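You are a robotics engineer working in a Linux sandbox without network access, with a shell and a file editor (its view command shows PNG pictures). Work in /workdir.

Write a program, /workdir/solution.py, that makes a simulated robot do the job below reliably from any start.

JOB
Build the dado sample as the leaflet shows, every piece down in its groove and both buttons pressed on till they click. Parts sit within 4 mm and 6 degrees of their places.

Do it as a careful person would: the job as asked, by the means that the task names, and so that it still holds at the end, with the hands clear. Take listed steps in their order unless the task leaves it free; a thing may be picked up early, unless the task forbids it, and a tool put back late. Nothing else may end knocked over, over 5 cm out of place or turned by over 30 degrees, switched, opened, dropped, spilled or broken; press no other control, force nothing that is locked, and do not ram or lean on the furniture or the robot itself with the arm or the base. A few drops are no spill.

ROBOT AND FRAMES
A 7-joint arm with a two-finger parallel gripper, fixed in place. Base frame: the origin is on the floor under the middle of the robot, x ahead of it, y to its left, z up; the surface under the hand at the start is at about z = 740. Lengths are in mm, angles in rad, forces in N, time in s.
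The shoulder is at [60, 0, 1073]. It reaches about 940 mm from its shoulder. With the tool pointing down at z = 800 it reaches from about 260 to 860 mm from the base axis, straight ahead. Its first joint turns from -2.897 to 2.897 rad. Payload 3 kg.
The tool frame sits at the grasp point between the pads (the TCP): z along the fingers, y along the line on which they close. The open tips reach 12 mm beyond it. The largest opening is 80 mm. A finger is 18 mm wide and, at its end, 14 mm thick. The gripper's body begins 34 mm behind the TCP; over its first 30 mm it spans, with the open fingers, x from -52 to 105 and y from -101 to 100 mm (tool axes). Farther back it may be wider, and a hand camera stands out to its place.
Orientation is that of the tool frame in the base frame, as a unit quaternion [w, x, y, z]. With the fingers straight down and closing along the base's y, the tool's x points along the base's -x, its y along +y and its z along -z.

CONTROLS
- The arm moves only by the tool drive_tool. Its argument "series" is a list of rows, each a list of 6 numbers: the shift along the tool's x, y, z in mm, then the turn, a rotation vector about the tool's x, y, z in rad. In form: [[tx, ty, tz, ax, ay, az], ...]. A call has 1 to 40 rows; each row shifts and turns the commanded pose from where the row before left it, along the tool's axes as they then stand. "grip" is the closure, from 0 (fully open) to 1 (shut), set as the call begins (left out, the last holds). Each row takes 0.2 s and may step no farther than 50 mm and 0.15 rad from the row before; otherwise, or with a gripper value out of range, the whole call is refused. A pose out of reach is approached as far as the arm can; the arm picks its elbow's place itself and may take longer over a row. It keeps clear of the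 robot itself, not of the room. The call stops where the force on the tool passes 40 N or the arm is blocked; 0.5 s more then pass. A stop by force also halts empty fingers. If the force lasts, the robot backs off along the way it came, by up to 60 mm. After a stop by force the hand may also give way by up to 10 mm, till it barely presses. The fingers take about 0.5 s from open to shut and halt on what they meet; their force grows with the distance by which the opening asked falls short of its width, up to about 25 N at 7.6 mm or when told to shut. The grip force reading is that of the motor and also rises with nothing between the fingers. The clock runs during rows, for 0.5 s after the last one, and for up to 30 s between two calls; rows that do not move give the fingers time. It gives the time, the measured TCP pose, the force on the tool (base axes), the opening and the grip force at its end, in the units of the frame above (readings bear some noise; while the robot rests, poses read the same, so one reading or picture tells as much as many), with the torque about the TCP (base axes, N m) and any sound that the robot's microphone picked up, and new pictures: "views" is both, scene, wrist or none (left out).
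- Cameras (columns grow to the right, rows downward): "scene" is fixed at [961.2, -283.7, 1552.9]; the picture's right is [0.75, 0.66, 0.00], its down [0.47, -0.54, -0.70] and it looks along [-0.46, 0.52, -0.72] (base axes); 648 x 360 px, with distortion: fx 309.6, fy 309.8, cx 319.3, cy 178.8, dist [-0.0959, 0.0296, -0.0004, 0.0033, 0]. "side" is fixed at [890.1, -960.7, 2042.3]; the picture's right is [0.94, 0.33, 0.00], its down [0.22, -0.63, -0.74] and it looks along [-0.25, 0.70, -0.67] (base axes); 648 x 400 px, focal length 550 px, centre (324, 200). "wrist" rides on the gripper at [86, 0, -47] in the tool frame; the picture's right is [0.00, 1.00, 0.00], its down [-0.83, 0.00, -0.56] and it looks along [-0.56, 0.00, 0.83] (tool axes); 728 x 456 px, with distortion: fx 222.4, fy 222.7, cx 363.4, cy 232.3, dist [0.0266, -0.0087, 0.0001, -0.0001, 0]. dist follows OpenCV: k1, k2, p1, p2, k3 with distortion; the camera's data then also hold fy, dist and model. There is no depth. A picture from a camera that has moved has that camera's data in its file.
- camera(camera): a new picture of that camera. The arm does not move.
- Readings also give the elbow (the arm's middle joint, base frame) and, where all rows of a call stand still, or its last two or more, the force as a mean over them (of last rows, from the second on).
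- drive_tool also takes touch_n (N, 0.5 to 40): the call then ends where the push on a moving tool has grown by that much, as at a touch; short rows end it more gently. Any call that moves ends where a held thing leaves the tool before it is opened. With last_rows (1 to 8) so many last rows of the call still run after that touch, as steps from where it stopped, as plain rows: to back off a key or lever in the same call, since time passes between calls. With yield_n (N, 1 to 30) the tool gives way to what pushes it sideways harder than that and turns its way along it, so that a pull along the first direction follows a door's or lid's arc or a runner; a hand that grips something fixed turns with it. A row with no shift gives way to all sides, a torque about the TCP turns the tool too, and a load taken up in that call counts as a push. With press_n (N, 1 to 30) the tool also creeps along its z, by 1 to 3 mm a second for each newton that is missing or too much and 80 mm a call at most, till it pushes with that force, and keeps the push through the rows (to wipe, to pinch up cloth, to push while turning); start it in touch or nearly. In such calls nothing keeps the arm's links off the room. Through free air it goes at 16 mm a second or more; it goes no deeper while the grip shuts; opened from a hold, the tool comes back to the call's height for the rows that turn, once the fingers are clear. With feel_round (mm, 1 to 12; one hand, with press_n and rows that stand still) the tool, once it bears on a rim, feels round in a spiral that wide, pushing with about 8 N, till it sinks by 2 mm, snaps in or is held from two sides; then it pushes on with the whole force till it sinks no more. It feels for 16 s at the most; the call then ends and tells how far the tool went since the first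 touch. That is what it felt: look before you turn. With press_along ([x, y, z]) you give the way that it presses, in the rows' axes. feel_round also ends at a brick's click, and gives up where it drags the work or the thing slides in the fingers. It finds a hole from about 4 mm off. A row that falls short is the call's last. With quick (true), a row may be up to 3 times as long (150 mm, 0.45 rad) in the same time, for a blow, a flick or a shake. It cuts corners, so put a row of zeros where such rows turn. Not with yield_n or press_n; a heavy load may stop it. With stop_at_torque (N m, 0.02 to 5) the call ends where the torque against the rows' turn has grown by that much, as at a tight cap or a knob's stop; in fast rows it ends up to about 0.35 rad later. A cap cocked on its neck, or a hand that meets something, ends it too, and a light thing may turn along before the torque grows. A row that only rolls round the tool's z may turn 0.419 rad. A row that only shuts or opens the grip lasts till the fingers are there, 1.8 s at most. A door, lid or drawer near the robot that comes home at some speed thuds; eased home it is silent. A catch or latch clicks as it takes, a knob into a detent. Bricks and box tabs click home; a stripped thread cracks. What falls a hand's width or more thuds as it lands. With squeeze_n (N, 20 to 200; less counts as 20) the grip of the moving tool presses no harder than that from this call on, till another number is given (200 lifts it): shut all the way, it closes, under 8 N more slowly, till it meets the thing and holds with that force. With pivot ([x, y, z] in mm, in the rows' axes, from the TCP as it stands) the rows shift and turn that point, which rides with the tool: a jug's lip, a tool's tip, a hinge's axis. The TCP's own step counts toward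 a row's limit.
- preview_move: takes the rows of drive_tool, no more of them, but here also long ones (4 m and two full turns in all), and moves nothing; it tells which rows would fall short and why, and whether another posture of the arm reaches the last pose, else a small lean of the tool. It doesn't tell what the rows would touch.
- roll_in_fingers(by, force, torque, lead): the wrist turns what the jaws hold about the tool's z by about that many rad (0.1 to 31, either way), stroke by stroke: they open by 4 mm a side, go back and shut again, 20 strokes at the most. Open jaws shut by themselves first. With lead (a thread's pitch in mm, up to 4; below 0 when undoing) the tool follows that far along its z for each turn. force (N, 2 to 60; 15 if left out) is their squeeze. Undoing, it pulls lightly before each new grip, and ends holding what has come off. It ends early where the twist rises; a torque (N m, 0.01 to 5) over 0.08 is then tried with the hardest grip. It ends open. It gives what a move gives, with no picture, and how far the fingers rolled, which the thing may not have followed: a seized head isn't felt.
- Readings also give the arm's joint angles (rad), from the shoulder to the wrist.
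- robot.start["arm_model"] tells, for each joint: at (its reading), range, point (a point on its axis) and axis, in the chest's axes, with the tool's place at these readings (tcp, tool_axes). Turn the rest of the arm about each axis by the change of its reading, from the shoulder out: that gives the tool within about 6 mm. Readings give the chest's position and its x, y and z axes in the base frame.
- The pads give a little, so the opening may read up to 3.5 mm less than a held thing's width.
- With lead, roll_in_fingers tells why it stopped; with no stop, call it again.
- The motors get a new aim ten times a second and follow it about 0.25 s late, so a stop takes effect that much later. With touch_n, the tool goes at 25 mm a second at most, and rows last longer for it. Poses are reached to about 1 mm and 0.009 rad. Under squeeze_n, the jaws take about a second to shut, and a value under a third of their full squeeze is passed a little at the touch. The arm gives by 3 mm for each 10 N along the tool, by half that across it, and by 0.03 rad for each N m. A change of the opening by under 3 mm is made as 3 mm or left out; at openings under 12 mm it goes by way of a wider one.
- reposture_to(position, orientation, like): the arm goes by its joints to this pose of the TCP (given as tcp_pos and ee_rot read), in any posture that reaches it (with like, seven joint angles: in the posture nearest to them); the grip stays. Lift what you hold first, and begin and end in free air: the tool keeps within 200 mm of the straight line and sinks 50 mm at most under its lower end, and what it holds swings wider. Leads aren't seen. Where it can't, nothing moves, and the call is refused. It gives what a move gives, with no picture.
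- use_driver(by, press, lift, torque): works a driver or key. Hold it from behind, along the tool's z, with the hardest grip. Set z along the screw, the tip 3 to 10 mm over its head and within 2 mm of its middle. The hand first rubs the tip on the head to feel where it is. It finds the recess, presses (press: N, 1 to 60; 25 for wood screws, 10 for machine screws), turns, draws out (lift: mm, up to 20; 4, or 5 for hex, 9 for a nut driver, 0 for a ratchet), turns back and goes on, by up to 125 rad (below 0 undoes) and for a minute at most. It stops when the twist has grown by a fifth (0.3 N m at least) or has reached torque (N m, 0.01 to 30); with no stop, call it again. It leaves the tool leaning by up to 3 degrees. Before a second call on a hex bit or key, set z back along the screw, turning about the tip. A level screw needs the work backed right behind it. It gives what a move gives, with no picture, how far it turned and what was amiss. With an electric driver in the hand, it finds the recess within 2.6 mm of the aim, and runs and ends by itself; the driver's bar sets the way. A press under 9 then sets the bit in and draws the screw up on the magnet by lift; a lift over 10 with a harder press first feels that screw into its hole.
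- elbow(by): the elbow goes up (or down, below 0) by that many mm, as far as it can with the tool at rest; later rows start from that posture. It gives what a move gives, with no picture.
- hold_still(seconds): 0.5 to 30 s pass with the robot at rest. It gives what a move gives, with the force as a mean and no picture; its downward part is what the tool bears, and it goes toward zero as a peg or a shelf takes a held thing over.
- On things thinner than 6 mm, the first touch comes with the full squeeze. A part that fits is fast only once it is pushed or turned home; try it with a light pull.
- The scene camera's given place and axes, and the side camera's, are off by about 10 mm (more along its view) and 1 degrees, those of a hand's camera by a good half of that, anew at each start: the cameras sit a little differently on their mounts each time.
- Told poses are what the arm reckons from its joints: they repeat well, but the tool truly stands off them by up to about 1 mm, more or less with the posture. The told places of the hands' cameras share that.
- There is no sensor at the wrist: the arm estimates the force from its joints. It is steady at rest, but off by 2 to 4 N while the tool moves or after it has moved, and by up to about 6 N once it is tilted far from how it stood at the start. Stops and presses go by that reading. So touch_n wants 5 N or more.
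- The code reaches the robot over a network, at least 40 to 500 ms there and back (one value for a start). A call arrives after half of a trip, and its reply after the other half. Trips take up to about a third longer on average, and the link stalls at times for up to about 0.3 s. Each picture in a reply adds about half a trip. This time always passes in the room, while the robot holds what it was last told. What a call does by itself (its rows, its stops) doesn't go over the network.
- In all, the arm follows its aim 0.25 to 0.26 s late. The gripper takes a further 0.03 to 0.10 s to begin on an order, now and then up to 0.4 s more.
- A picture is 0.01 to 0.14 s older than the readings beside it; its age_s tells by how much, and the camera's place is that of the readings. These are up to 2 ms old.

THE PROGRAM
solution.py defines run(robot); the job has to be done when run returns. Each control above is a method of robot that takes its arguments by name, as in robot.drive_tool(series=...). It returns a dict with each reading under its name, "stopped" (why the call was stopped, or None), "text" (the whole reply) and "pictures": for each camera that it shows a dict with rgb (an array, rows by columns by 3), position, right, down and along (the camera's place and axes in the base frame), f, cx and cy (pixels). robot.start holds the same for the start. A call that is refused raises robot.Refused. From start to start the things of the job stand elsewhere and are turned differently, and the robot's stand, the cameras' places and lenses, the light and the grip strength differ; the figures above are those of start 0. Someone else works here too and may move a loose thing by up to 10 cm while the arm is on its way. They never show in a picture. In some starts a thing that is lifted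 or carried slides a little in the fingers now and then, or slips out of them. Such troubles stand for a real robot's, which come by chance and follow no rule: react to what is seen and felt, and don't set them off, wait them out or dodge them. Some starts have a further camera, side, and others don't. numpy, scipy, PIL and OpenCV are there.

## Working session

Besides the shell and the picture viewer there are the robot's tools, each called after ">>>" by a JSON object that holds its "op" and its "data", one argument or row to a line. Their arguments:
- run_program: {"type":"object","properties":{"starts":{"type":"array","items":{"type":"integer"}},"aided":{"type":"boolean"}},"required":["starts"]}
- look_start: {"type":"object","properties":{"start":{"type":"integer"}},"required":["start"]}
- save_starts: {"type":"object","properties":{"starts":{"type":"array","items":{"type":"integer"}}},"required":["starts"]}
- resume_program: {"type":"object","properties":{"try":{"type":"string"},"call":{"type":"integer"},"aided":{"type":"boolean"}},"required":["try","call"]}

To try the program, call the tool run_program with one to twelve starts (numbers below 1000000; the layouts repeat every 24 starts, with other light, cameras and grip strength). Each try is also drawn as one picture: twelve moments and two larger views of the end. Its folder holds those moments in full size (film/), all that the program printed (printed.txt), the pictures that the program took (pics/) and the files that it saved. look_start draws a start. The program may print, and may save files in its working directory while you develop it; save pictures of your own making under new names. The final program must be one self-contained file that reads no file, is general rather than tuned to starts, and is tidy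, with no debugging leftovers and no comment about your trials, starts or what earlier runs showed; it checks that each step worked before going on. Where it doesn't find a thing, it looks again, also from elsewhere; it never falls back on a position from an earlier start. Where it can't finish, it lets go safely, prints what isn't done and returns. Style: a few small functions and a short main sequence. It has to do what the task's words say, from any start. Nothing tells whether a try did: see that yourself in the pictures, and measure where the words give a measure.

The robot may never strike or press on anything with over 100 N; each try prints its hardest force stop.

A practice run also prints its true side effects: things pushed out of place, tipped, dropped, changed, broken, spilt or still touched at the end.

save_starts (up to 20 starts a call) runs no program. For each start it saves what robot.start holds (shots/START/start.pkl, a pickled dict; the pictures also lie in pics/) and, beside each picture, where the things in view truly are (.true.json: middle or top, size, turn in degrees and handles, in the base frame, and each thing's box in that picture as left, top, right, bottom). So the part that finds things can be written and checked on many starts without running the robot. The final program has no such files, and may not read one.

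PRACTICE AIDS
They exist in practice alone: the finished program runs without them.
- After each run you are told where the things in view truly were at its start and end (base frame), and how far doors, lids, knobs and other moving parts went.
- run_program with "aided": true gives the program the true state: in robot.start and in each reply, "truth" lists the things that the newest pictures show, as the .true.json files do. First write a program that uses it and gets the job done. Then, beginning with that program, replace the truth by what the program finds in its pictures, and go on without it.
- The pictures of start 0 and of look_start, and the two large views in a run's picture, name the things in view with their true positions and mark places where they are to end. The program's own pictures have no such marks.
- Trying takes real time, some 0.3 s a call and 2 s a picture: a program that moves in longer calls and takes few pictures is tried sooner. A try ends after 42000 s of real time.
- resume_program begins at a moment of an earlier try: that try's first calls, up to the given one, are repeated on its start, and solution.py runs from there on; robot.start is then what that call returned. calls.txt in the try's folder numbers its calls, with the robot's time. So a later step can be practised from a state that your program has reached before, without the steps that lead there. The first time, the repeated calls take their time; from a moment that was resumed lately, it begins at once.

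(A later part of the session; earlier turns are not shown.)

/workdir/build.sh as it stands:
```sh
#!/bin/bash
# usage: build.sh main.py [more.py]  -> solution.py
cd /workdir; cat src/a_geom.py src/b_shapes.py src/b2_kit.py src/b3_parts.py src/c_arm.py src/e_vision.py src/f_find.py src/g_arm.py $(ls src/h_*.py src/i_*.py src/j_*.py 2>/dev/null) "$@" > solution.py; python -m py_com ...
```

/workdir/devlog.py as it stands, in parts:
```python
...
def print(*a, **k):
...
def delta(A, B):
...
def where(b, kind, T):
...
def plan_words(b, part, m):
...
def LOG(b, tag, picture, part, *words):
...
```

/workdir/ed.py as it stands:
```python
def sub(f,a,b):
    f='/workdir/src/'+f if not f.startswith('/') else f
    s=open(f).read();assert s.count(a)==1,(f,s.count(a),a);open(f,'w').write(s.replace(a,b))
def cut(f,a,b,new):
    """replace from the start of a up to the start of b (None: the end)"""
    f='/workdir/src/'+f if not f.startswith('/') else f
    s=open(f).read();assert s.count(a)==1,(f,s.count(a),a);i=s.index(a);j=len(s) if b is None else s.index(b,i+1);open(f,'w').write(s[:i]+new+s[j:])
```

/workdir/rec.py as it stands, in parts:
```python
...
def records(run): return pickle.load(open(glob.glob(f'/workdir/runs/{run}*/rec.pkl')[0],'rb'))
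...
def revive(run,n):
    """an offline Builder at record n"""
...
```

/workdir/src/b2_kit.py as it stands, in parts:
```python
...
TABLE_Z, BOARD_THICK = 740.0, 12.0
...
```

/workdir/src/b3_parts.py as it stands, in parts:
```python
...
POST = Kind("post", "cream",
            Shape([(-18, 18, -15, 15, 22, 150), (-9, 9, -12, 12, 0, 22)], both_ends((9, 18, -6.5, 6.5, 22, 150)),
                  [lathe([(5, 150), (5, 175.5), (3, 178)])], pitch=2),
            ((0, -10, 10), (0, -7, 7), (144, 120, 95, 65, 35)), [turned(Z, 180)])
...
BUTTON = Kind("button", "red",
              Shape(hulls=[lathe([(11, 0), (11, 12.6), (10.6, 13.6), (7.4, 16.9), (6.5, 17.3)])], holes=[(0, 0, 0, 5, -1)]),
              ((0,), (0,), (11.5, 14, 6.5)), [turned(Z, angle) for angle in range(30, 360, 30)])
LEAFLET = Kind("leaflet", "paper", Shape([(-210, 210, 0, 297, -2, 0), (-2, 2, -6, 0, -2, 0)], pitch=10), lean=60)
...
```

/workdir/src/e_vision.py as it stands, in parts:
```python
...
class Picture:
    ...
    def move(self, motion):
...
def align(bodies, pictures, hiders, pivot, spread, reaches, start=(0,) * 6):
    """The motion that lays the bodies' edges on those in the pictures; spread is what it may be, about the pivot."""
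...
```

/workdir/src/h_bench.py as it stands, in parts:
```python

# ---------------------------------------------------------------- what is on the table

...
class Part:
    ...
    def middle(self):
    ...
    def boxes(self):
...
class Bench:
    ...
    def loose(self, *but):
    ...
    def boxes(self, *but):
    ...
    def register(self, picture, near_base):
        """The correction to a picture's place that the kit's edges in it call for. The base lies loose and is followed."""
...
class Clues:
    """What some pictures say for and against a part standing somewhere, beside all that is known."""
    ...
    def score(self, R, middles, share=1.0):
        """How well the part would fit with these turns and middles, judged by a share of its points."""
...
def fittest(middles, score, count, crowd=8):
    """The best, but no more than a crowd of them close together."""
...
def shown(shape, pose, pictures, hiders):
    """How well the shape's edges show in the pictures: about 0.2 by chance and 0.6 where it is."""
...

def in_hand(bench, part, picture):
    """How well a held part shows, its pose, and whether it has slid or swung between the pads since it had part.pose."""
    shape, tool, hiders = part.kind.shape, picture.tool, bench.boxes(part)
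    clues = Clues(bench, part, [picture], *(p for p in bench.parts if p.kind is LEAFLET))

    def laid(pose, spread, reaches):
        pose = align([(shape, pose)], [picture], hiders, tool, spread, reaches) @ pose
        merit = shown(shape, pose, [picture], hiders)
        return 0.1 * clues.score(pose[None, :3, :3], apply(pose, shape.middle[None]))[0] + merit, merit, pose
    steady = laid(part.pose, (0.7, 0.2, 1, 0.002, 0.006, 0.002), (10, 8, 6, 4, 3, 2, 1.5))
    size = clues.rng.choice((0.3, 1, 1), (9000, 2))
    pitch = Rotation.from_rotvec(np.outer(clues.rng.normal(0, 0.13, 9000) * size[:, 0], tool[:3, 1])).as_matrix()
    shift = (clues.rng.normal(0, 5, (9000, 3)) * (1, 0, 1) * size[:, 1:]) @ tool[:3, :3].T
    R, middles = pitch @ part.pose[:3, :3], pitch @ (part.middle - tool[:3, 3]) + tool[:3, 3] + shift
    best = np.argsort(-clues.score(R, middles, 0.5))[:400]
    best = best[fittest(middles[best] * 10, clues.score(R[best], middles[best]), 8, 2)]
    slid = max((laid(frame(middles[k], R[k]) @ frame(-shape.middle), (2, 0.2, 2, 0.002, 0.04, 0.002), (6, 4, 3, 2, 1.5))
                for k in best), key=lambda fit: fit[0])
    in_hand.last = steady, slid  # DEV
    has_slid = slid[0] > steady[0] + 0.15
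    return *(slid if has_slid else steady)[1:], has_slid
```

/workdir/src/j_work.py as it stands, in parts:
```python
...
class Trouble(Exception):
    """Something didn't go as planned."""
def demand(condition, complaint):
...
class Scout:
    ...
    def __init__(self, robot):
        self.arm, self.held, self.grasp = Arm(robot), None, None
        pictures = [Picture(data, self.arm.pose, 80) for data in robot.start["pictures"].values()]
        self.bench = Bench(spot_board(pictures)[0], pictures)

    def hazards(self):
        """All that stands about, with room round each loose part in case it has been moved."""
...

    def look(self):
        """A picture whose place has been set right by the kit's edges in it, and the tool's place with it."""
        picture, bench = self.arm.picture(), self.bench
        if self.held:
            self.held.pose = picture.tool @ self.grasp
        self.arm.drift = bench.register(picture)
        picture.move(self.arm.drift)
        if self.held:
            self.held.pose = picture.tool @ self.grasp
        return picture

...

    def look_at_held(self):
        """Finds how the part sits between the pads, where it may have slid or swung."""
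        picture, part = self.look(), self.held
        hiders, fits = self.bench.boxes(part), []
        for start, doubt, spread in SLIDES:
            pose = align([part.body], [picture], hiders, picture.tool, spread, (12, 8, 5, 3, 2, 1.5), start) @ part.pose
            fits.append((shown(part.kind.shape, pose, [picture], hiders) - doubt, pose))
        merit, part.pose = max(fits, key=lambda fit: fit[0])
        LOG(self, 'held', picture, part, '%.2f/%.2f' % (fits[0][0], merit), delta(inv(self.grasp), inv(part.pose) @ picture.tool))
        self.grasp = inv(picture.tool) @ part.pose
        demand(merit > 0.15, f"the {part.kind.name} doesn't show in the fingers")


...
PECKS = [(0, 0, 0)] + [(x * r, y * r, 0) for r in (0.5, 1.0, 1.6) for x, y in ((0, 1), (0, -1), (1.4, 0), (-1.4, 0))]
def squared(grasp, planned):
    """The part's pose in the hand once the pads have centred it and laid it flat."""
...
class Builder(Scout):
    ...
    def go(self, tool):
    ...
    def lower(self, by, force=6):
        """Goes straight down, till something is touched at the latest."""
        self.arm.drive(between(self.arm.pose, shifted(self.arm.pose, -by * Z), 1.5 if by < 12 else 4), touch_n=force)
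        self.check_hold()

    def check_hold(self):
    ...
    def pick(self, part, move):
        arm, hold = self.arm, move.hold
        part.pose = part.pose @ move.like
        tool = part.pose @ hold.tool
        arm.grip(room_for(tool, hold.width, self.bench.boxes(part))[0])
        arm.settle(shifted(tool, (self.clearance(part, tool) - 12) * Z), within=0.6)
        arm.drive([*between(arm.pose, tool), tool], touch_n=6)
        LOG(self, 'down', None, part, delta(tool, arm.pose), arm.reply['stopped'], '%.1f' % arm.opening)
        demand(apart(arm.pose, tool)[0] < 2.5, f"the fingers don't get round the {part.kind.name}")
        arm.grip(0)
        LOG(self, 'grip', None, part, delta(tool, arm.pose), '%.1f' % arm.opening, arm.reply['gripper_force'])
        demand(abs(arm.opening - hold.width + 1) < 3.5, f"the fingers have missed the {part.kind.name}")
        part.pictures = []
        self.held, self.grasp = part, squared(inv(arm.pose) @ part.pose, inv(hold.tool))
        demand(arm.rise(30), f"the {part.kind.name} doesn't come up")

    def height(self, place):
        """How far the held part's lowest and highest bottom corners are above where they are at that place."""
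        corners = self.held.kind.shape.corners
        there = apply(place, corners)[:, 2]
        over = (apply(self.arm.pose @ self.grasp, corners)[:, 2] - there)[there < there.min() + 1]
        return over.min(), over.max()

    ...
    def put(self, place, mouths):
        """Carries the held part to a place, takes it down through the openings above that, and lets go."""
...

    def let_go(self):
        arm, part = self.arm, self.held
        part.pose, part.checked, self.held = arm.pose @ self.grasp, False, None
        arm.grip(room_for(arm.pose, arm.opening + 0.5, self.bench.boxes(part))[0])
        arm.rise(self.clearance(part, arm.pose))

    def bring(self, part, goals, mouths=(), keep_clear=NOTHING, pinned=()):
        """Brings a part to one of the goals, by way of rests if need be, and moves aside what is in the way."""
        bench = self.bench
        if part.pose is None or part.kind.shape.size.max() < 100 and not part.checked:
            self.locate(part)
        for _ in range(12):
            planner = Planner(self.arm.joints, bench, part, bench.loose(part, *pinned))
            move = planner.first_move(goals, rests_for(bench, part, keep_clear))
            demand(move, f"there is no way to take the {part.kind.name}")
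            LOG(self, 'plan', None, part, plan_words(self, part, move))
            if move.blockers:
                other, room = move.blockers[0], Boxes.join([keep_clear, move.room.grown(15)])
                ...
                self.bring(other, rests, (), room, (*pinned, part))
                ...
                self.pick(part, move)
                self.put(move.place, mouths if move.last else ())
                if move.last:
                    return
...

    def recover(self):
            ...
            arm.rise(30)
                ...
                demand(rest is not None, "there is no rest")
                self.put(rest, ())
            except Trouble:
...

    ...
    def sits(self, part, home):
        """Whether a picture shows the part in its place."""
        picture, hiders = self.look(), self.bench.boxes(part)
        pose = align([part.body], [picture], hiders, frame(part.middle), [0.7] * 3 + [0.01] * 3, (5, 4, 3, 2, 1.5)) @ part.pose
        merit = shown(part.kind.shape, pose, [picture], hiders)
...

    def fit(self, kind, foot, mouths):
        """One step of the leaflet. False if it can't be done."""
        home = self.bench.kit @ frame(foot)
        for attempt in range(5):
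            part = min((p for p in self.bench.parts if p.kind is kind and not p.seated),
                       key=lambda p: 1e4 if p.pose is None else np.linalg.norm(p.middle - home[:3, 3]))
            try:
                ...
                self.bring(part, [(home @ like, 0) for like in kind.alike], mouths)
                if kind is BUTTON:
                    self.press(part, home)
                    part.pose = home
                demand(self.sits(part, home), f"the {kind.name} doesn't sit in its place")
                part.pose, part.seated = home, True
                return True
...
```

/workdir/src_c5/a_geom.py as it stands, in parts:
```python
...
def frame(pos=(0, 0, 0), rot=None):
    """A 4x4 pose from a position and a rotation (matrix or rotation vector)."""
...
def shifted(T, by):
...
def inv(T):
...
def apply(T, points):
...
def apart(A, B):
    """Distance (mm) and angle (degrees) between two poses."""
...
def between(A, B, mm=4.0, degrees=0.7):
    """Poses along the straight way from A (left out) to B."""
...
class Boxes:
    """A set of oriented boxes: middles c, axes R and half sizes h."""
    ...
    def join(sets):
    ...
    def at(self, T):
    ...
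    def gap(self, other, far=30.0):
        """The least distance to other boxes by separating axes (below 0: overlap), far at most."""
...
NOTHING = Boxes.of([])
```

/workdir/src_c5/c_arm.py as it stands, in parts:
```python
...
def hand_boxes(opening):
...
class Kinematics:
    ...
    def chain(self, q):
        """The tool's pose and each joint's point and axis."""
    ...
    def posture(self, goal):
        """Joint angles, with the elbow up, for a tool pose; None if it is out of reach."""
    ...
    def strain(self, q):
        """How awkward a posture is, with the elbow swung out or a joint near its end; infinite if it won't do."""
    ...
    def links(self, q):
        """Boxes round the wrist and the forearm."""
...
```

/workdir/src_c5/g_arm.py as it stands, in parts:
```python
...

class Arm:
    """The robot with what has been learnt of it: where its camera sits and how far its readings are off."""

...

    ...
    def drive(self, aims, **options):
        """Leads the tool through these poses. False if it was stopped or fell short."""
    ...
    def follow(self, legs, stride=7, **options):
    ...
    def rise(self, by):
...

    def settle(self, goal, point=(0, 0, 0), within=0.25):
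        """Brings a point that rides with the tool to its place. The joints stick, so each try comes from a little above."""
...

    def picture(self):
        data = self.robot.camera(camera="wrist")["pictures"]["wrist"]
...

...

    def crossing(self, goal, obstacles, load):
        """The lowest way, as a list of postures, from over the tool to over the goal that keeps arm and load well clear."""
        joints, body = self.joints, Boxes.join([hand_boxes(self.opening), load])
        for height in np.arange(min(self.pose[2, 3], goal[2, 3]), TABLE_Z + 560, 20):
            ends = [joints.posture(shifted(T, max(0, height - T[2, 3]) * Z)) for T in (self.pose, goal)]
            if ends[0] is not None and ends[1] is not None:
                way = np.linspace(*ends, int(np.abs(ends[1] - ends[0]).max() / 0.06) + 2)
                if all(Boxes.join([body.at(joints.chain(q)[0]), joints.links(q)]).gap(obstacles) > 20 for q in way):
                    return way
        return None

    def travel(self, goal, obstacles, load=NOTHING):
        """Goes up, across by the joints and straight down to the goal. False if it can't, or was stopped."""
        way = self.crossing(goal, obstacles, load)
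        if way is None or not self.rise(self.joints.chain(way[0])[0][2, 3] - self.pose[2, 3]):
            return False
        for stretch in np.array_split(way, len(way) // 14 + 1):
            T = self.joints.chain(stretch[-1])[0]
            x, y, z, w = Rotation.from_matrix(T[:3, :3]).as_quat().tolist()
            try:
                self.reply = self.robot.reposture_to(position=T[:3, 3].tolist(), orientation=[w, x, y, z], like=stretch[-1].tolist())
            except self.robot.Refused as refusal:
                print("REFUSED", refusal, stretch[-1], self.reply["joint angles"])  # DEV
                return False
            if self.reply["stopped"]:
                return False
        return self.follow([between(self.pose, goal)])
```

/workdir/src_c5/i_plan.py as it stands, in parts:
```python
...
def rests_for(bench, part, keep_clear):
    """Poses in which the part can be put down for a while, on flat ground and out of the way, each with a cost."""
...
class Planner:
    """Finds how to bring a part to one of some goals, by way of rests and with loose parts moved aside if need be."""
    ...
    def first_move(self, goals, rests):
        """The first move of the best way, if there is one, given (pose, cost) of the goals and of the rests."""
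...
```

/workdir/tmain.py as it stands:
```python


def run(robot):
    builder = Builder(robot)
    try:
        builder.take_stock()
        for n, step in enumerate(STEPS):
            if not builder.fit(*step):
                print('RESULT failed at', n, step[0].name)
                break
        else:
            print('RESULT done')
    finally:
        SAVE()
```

```bash
cd /workdir; export OMP_NUM_THREADS=1; cat > tx.py <<'E'
from ed import *
cut('h_bench.py','def in_hand(',None,'''def in_hand(bench, part, picture):
    """How well a held part shows, its pose, and whether it has slid or swung between the pads away from part.pose."""
    shape, tool, hiders, fits = part.kind.shape, picture.tool, bench.boxes(part), []
    clues = Clues(bench, part, [picture], *(p for p in bench.parts if p.kind is LEAFLET))
    size = clues.rng.choice((0.2, 1, 1), (9000, 1))
    pitch = Rotation.from_rotvec(clues.rng.normal(0, 0.13 * size) * tool[:3, 1]).as_matrix()
    shift = (clues.rng.normal(0, 5, (9000, 3)) * (1, 0, 1) * clues.rng.permutation(size)) @ tool[:3, :3].T
    R, middles = pitch @ part.pose[:3, :3], pitch @ (part.middle - tool[:3, 3]) + tool[:3, 3] + shift
    best = np.argsort(-clues.score(R, middles, 0.5))[:400]
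    best = best[fittest(middles[best] * 10, clues.score(R[best], middles[best]), 8, 2)]
    for pose in [part.pose] + [frame(middles[k], R[k]) @ frame(-shape.middle) for k in best]:
        loosely = 1 if pose is part.pose else 3
        spread = (0.7 * loosely, 0.2, loosely, 0.002, 0.006 * loosely, 0.002)
        pose = align([(shape, pose)], [picture], hiders, tool, spread, (8, 6, 4, 4, 3, 3, 2, 1.5)) @ pose
        slide, merit = inv(tool) @ pose @ inv(part.pose) @ tool, shown(shape, pose, [picture], hiders)
        doubt = min(0.15, 0.01 * (slide[0, 3] ** 2 + (slide[2, 3] / 1.5) ** 2 + (slide[0, 2] / 0.012) ** 2))
        fits.append((merit - doubt + 0.1 * clues.score(pose[None, :3, :3], apply(pose, shape.middle[None]))[0], merit, pose, doubt > 0.1))
    return max(fits, key=lambda fit: fit[0])[1:]
''')
cut('g_arm.py','    def settle(','    def picture(','''    def settle(self, goal, points=((0, 0, 0),), within=0.25):
        """Brings points that ride with the tool to their places. The joints stick, so each try comes from a little above."""
        for k in range(12):
            misses = apply(goal, points) - apply(self.pose, points)
            miss = misses.mean(0)
            askew = k < 6 and (apart(self.pose, goal)[1] > 0.35 or np.abs(misses - miss)[:, :2].max() > 1.5 * within)
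            if np.abs(miss * (1, 1, 0.4)).max() < within and not askew:
                return
            aim = goal if askew else shifted(self.pose, miss)
            self.drive([shifted(aim, 2.5 * Z), aim, aim])

''')
sub('j_work.py','self.arm, self.held, self.grasp = Arm(robot), None, None','self.arm, self.held, self.gripped, self.grasp = Arm(robot), None, None, None')
sub('j_work.py','def look(self):','def look(self, near_base=False):')
sub('j_work.py','bench.register(picture)','bench.register(picture, near_base)')
cut('j_work.py','    def look_at_held(self):','# ------------','''    def look_at_held(self, near_base):
        """Finds how the part sits between the pads."""
        picture, part = self.look(near_base), self.held
        part.pose = picture.tool @ self.gripped
        merit, part.pose, has_slid = in_hand(self.bench, part, picture)
        self.grasp = inv(picture.tool) @ part.pose
        LOG(self, 'held', picture, part, '%.2f' % merit, delta(np.eye(4), self.grasp @ inv(self.gripped)), 'SLID' * int(has_slid), 'base %.2f' % self.bench.merit, delta(self.bench.kit, self.bench.base))
        if has_slid:
            self.gripped = self.grasp
        demand(merit > 0.12, f"the {part.kind.name} doesn't show in the fingers")


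''')
sub('j_work.py','''        self.held, self.grasp = part, squared(inv(arm.pose) @ part.pose, inv(hold.tool))
''','''        self.held, self.gripped = part, squared(inv(arm.pose) @ part.pose, inv(hold.tool))
        self.grasp = self.gripped
''')
cut('j_work.py','    def height(self, place):','    def let_go(','''    def underside(self, place):
        """The corners, in the tool's frame, that the held part stands on at that place."""
        corners = self.held.kind.shape.corners
        heights = apply(place, corners)[:, 2]
        return apply(self.grasp, corners[heights < heights.min() + 1])

    def heights(self, place):
        """How far these corners are above that place."""
        corners = self.underside(place)
        return (apply(self.arm.pose, corners) - apply(place @ inv(self.grasp), corners))[:, 2]

    def come_over(self, place, height, within):
        self.arm.settle(shifted(place, height * Z) @ inv(self.grasp), self.underside(place), within)

    def carry(self, place, height, near_base):
        self.go(shifted(place, height * Z) @ inv(self.grasp))
        self.check_hold()
        self.look_at_held(near_base)
        hand = hand_boxes(self.arm.opening).at(place @ inv(self.grasp))
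        demand(hand.gap(self.bench.boxes(self.held)) > -2.5, f"the {self.held.kind.name} has slid too far")

    def put_down(self, place):
        self.carry(place, 25, False)
        self.come_over(place, 10, 0.6)
        self.lower(self.heights(place).min() + 6)
        LOG(self, 'floor', None, self.held, delta(place, self.arm.pose @ self.grasp), bool(self.arm.reply['stopped']))
        demand(self.heights(place).min() < 9, f"the {self.held.kind.name} doesn't get down to its rest")
        self.let_go()

    def enter(self, seat, mouth, stop, pecks):
        """Takes the held part through a mouth down to a stop (heights above its seat) by small tries. Gives the one that went."""
        arm, part, base = self.arm, self.held, self.bench
        for peck in pecks:
            height = self.heights(base.base @ seat).min()
            if height < mouth + 6:
                arm.drive([shifted(arm.pose, (mouth + 9 - height) * Z)])
                self.look_at_held(True)
            place = base.base @ seat
            self.lower(self.heights(place).min() - mouth - 4)
            self.come_over(place @ frame(peck), mouth + 2.5, 0.25)
            before = delta(place, arm.pose @ self.grasp)  # DEV
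            self.lower(mouth + 2.5 - (stop or -4))
            touched = arm.reply['stopped']  # DEV
            if part.kind.shape.size[0] > 100:
                self.look_at_held(True)
            LOG(self, 'peck', None, part, mouth, peck, before, '->', delta(place, arm.pose @ self.grasp), '%.1f' % self.heights(place).max(), bool(touched))
            if self.heights(place).max() < min(stop + 3.5, mouth - 2):
                return peck
        raise Trouble(f"the {part.kind.name} doesn't go in")

    def insert(self, place, mouths):
        """Carries the held part over its place on the base, takes it down through the mouths above that, and lets go."""
        seat, pecks = inv(self.bench.base) @ place, PECKS
        self.carry(place, mouths[0] + 22, True)
        for mouth, stop in zip(mouths, [mouth + 5 for mouth in mouths[1:]] + [0]):
            went = self.enter(seat, mouth, stop, pecks)
            pecks = sorted(PECKS, key=lambda peck: peck != went)
        self.let_go()

''')
sub('j_work.py','''        self.arm.drive(between(self.arm.pose, shifted(self.arm.pose, -by * Z), 1.5 if by < 12 else 4), touch_n=force)
''','''        steps = between(self.arm.pose, shifted(self.arm.pose, -by * Z), 1.5)
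        self.arm.drive(steps[:4] + steps[4:-7:3] + steps[4:][-7:], touch_n=force)
''')
sub('j_work.py','''                self.put(move.place, mouths if move.last else ())
''','''                if move.last and mouths:
                    self.insert(move.place, mouths)
                else:
                    self.put_down(move.place)
''')
sub('j_work.py','self.put(rest, ())','self.put_down(rest)')
sub('j_work.py','picture, hiders = self.look(), self.bench.boxes(part)\n        pose','picture, hiders = self.look(True), self.bench.boxes(part)\n        pose')
sub('j_work.py','''        home = self.bench.kit @ frame(foot)
        for attempt in range(5):
''','''        for attempt in range(5):
            home = self.bench.base @ frame(foot)
''')
sub('j_work.py','''                if kind is BUTTON:
''','''                home = self.bench.base @ frame(foot)
                if kind is BUTTON:
''')
sub('j_work.py','part.pose, part.seated = home, True','part.pose, part.seated = self.bench.base @ frame(foot), True')
E
python tx.py; cat > tx.py <<'E'
from rec import *
B,part,p=revive('020_start4',48);a=B.arm;J=a.joints
print(records('020_start4')[48]['tag'],where(B,part.kind,part.pose))
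pl=Planner(J,B.bench,part,B.bench.loose(part));home=B.bench.kit@frame((156,0,8))
m=pl.first_move([(home@l,0) for l in POST.alike],rests_for(B.bench,part,NOTHING));print(plan_words(B,part,m))
t0=shifted(part.pose@m.like@m.hold.tool,30*Z);t1=shifted(m.place@m.hold.tool,47*Z);B.held=part
body=Boxes.join([hand_boxes(36),POST.shape.bulk.at(inv(m.hold.tool))]);H=B.hazards()
for h in np.arange(t0[2,3],1300,40):
    e=[J.posture(shifted(T,max(0,h-T[2,3])*Z)) for T in (t0,t1)]
    if e[0] is None or e[1] is None: print(h,e);continue
    way=np.linspace(*e,20);print(h,e[0],e[1],np.array([Boxes.join([body.at(J.chain(q)[0]),J.links(q)]).gap(H) for q in way]).round()[::2])
E
python tx.py
```

```text
hover @(-516,-246,79) tilt 0 yaw 180
lean 10/10 gap 12.0/12.0 at [ -1.   0. 147.] w30 @(156,-0,97) tilt 0 yaw -0
916.8716300663752 [ 1.48  0.4  -0.02  1.92 -0.16  0.94 -0.79] [ 0.43  0.91 -0.02  1.   -0.16  1.17 -1.89] [ 30. -22. -19. -50. -63. -63. -22.  17.  17.  -3.]
956.8716300663752 [ 1.48  0.34 -0.02  1.9  -0.15  1.02 -0.81] [ 0.43  0.91 -0.02  0.99 -0.16  1.18 -1.89] [ 30.  -0.  -9. -48. -57. -57. -23.  18.  17.  -3.]
996.8716300663752 [ 1.48  0.29 -0.02  1.86 -0.15  1.11 -0.82] [ 0.43  0.89 -0.02  0.92 -0.15  1.27 -1.9 ] [ 30.  30.  -2. -16. -15. -15. -16.  30.  30.   1.]
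1036.8716300663752 [ 1.48  0.25 -0.02  1.81 -0.14  1.2  -0.83] [ 0.43  0.9  -0.02  0.81 -0.15  1.37 -1.92] [ 30.  30.  25.  26.  27.  27. -10.  30.  30.  19.]
1076.8716300663752 [ 1.48  0.22 -0.02  1.75 -0.14  1.29 -0.84] [ 0.43  1.   -0.02  0.52 -0.15  1.55 -1.94] [30. 30. 30. 30. 30. 30.  8. 30. 30. 30.]
1116.8716300663752 [array([ 1.48,  0.2 , -0.02,  1.67, -0.13,  1.38, -0.85]), None]
1156.8716300663752 [array([ 1.48,  0.2 , -0.01,  1.58, -0.13,  1.48, -0.86]), None]
1196.8716300663752 [array([ 1.48,  0.21, -0.01,  1.46, -0.13,  1.59, -0.88]), None]
1236.8716300663752 [array([ 1.49,  0.23, -0.01,  1.32, -0.13,  1.7 , -0.89]), None]
1276.8716300663752 [array([ 1.49,  0.28, -0.01,  1.14, -0.14,  1.82, -0.91]), None]
```

```bash
cd /workdir; export OMP_NUM_THREADS=1; cat > ty.py <<'E'
from ed import *
cut('g_arm.py','    def crossing(',None,'''    def crossing(self, goal, obstacles, load):
        """Postures from over the tool to over the goal, on the lowest way that keeps arm and load well clear."""
        joints, body = self.joints, Boxes.join([hand_boxes(self.opening), load])

        def clear(q):
            return Boxes.join([body.at(joints.chain(q)[0]), joints.links(q)]).gap(obstacles) > 20
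        ends, ways = [None, None], []
        for height in np.arange(min(self.pose[2, 3], goal[2, 3]), TABLE_Z + 560, 20):
            higher = [joints.posture(shifted(T, max(0, height - T[2, 3]) * Z)) for T in (self.pose, goal)]
            ends = [new if np.isfinite(joints.strain(new)) else old for old, new in zip(ends, higher)]
            if all(q is not None and clear(q) for q in ends):
                ways += [(height + 1500 * lift, np.array(ends) - lift * np.eye(7)[1], ends) for lift in (0, 0.15, 0.3, 0.5)]
                ways.sort(key=lambda way: way[0])
            while ways and (ways[0][0] <= height or height >= TABLE_Z + 540):
                _, lifted, (first, last) = ways.pop(0)
                knots = [first, *lifted, last]
                if all(clear(q) for a, b in zip(knots, knots[1:]) for q in stepped(a, b, 0.06)):
                    return [first] + [q for a, b in zip(knots, knots[1:]) for q in stepped(a, b, 0.8)]
        return None

    def travel(self, goal, obstacles, load=NOTHING):
        """Goes up, across by the joints and straight down to the goal. False if it can't, or was stopped."""
        way = self.crossing(goal, obstacles, load)
        if way is None or not self.rise(self.joints.chain(way[0])[0][2, 3] - self.pose[2, 3]):
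            return False
        for q in way[1:]:
            T = self.joints.chain(q)[0]
            x, y, z, w = Rotation.from_matrix(T[:3, :3]).as_quat().tolist()
            try:
                self.reply = self.robot.reposture_to(position=T[:3, 3].tolist(), orientation=[w, x, y, z], like=q.tolist())
            except self.robot.Refused as refusal:
                print("REFUSED", refusal, q, self.reply["joint angles"])  # DEV
                return False
            if self.reply["stopped"]:
                return False
        return self.follow([between(self.pose, goal)])
''')
sub('g_arm.py','class Arm:','''def stepped(a, b, pitch):
    """Evenly spaced joint angles from a (left out) to b."""
    return np.linspace(a, b, int(np.ceil(np.abs(b - a).max() / pitch)) + 1)[1:]


class Arm:''')
E
python ty.py; cat >> tx.py <<'E'
x,y,z,w=Rotation.from_matrix(t0[:3,:3]).as_quat();a.reply.update(tcp_pos=t0[:3,3],ee_rot=[w,x,y,z],gripper_width=30);t=time.time()
print(np.array(a.crossing(t1,H,POST.shape.bulk.at(inv(m.hold.tool)))),time.time()-t)
E
python tx.py | tail -6; ./build.sh devlog.py tmain.py
```

```text
1196.8716300663752 [array([ 1.48,  0.21, -0.01,  1.46, -0.13,  1.59, -0.88]), None]
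1236.8716300663752 [array([ 1.49,  0.23, -0.01,  1.32, -0.13,  1.7 , -0.89]), None]
1276.8716300663752 [array([ 1.49,  0.28, -0.01,  1.14, -0.14,  1.82, -0.91]), None]
[[ 1.48  0.2  -0.02  1.67 -0.13  1.38 -0.85]
 [ 0.96  0.6  -0.02  1.1  -0.14  1.47 -1.4 ]
 [ 0.43  1.   -0.02  0.52 -0.15  1.55 -1.94]] 0.10833311080932617
```

```bash
cd /workdir && ls && wc -l src/*
```

```text
__pycache__
build.sh
cache
cache_old
devlog.py
ed.py
known.py
lib.py
mk0.py
mont.py
old
pics
rec.py
runs
sh.py
shots
solution.py
src
src_c5
start0
t1.py
t10.py
t11.py
t12.py
t13.py
t14.py
t15.py
t16.py
t17.py
t18.py
t19.py
t2.py
t3.py
t4.py
t5.py
t6.py
t7.out
t7.py
t8.py
t9.py
tab.py
tmain.py
tmain_full.py
tx.py
ty.py
v
  125 src/a_geom.py
   23 src/b2_kit.py
   75 src/b3_parts.py
   88 src/b_shapes.py
   87 src/c_arm.py
  179 src/e_vision.py
   29 src/f_find.py
  115 src/g_arm.py
  316 src/h_bench.py
  128 src/i_plan.py
  348 src/j_work.py
 1513 total
```

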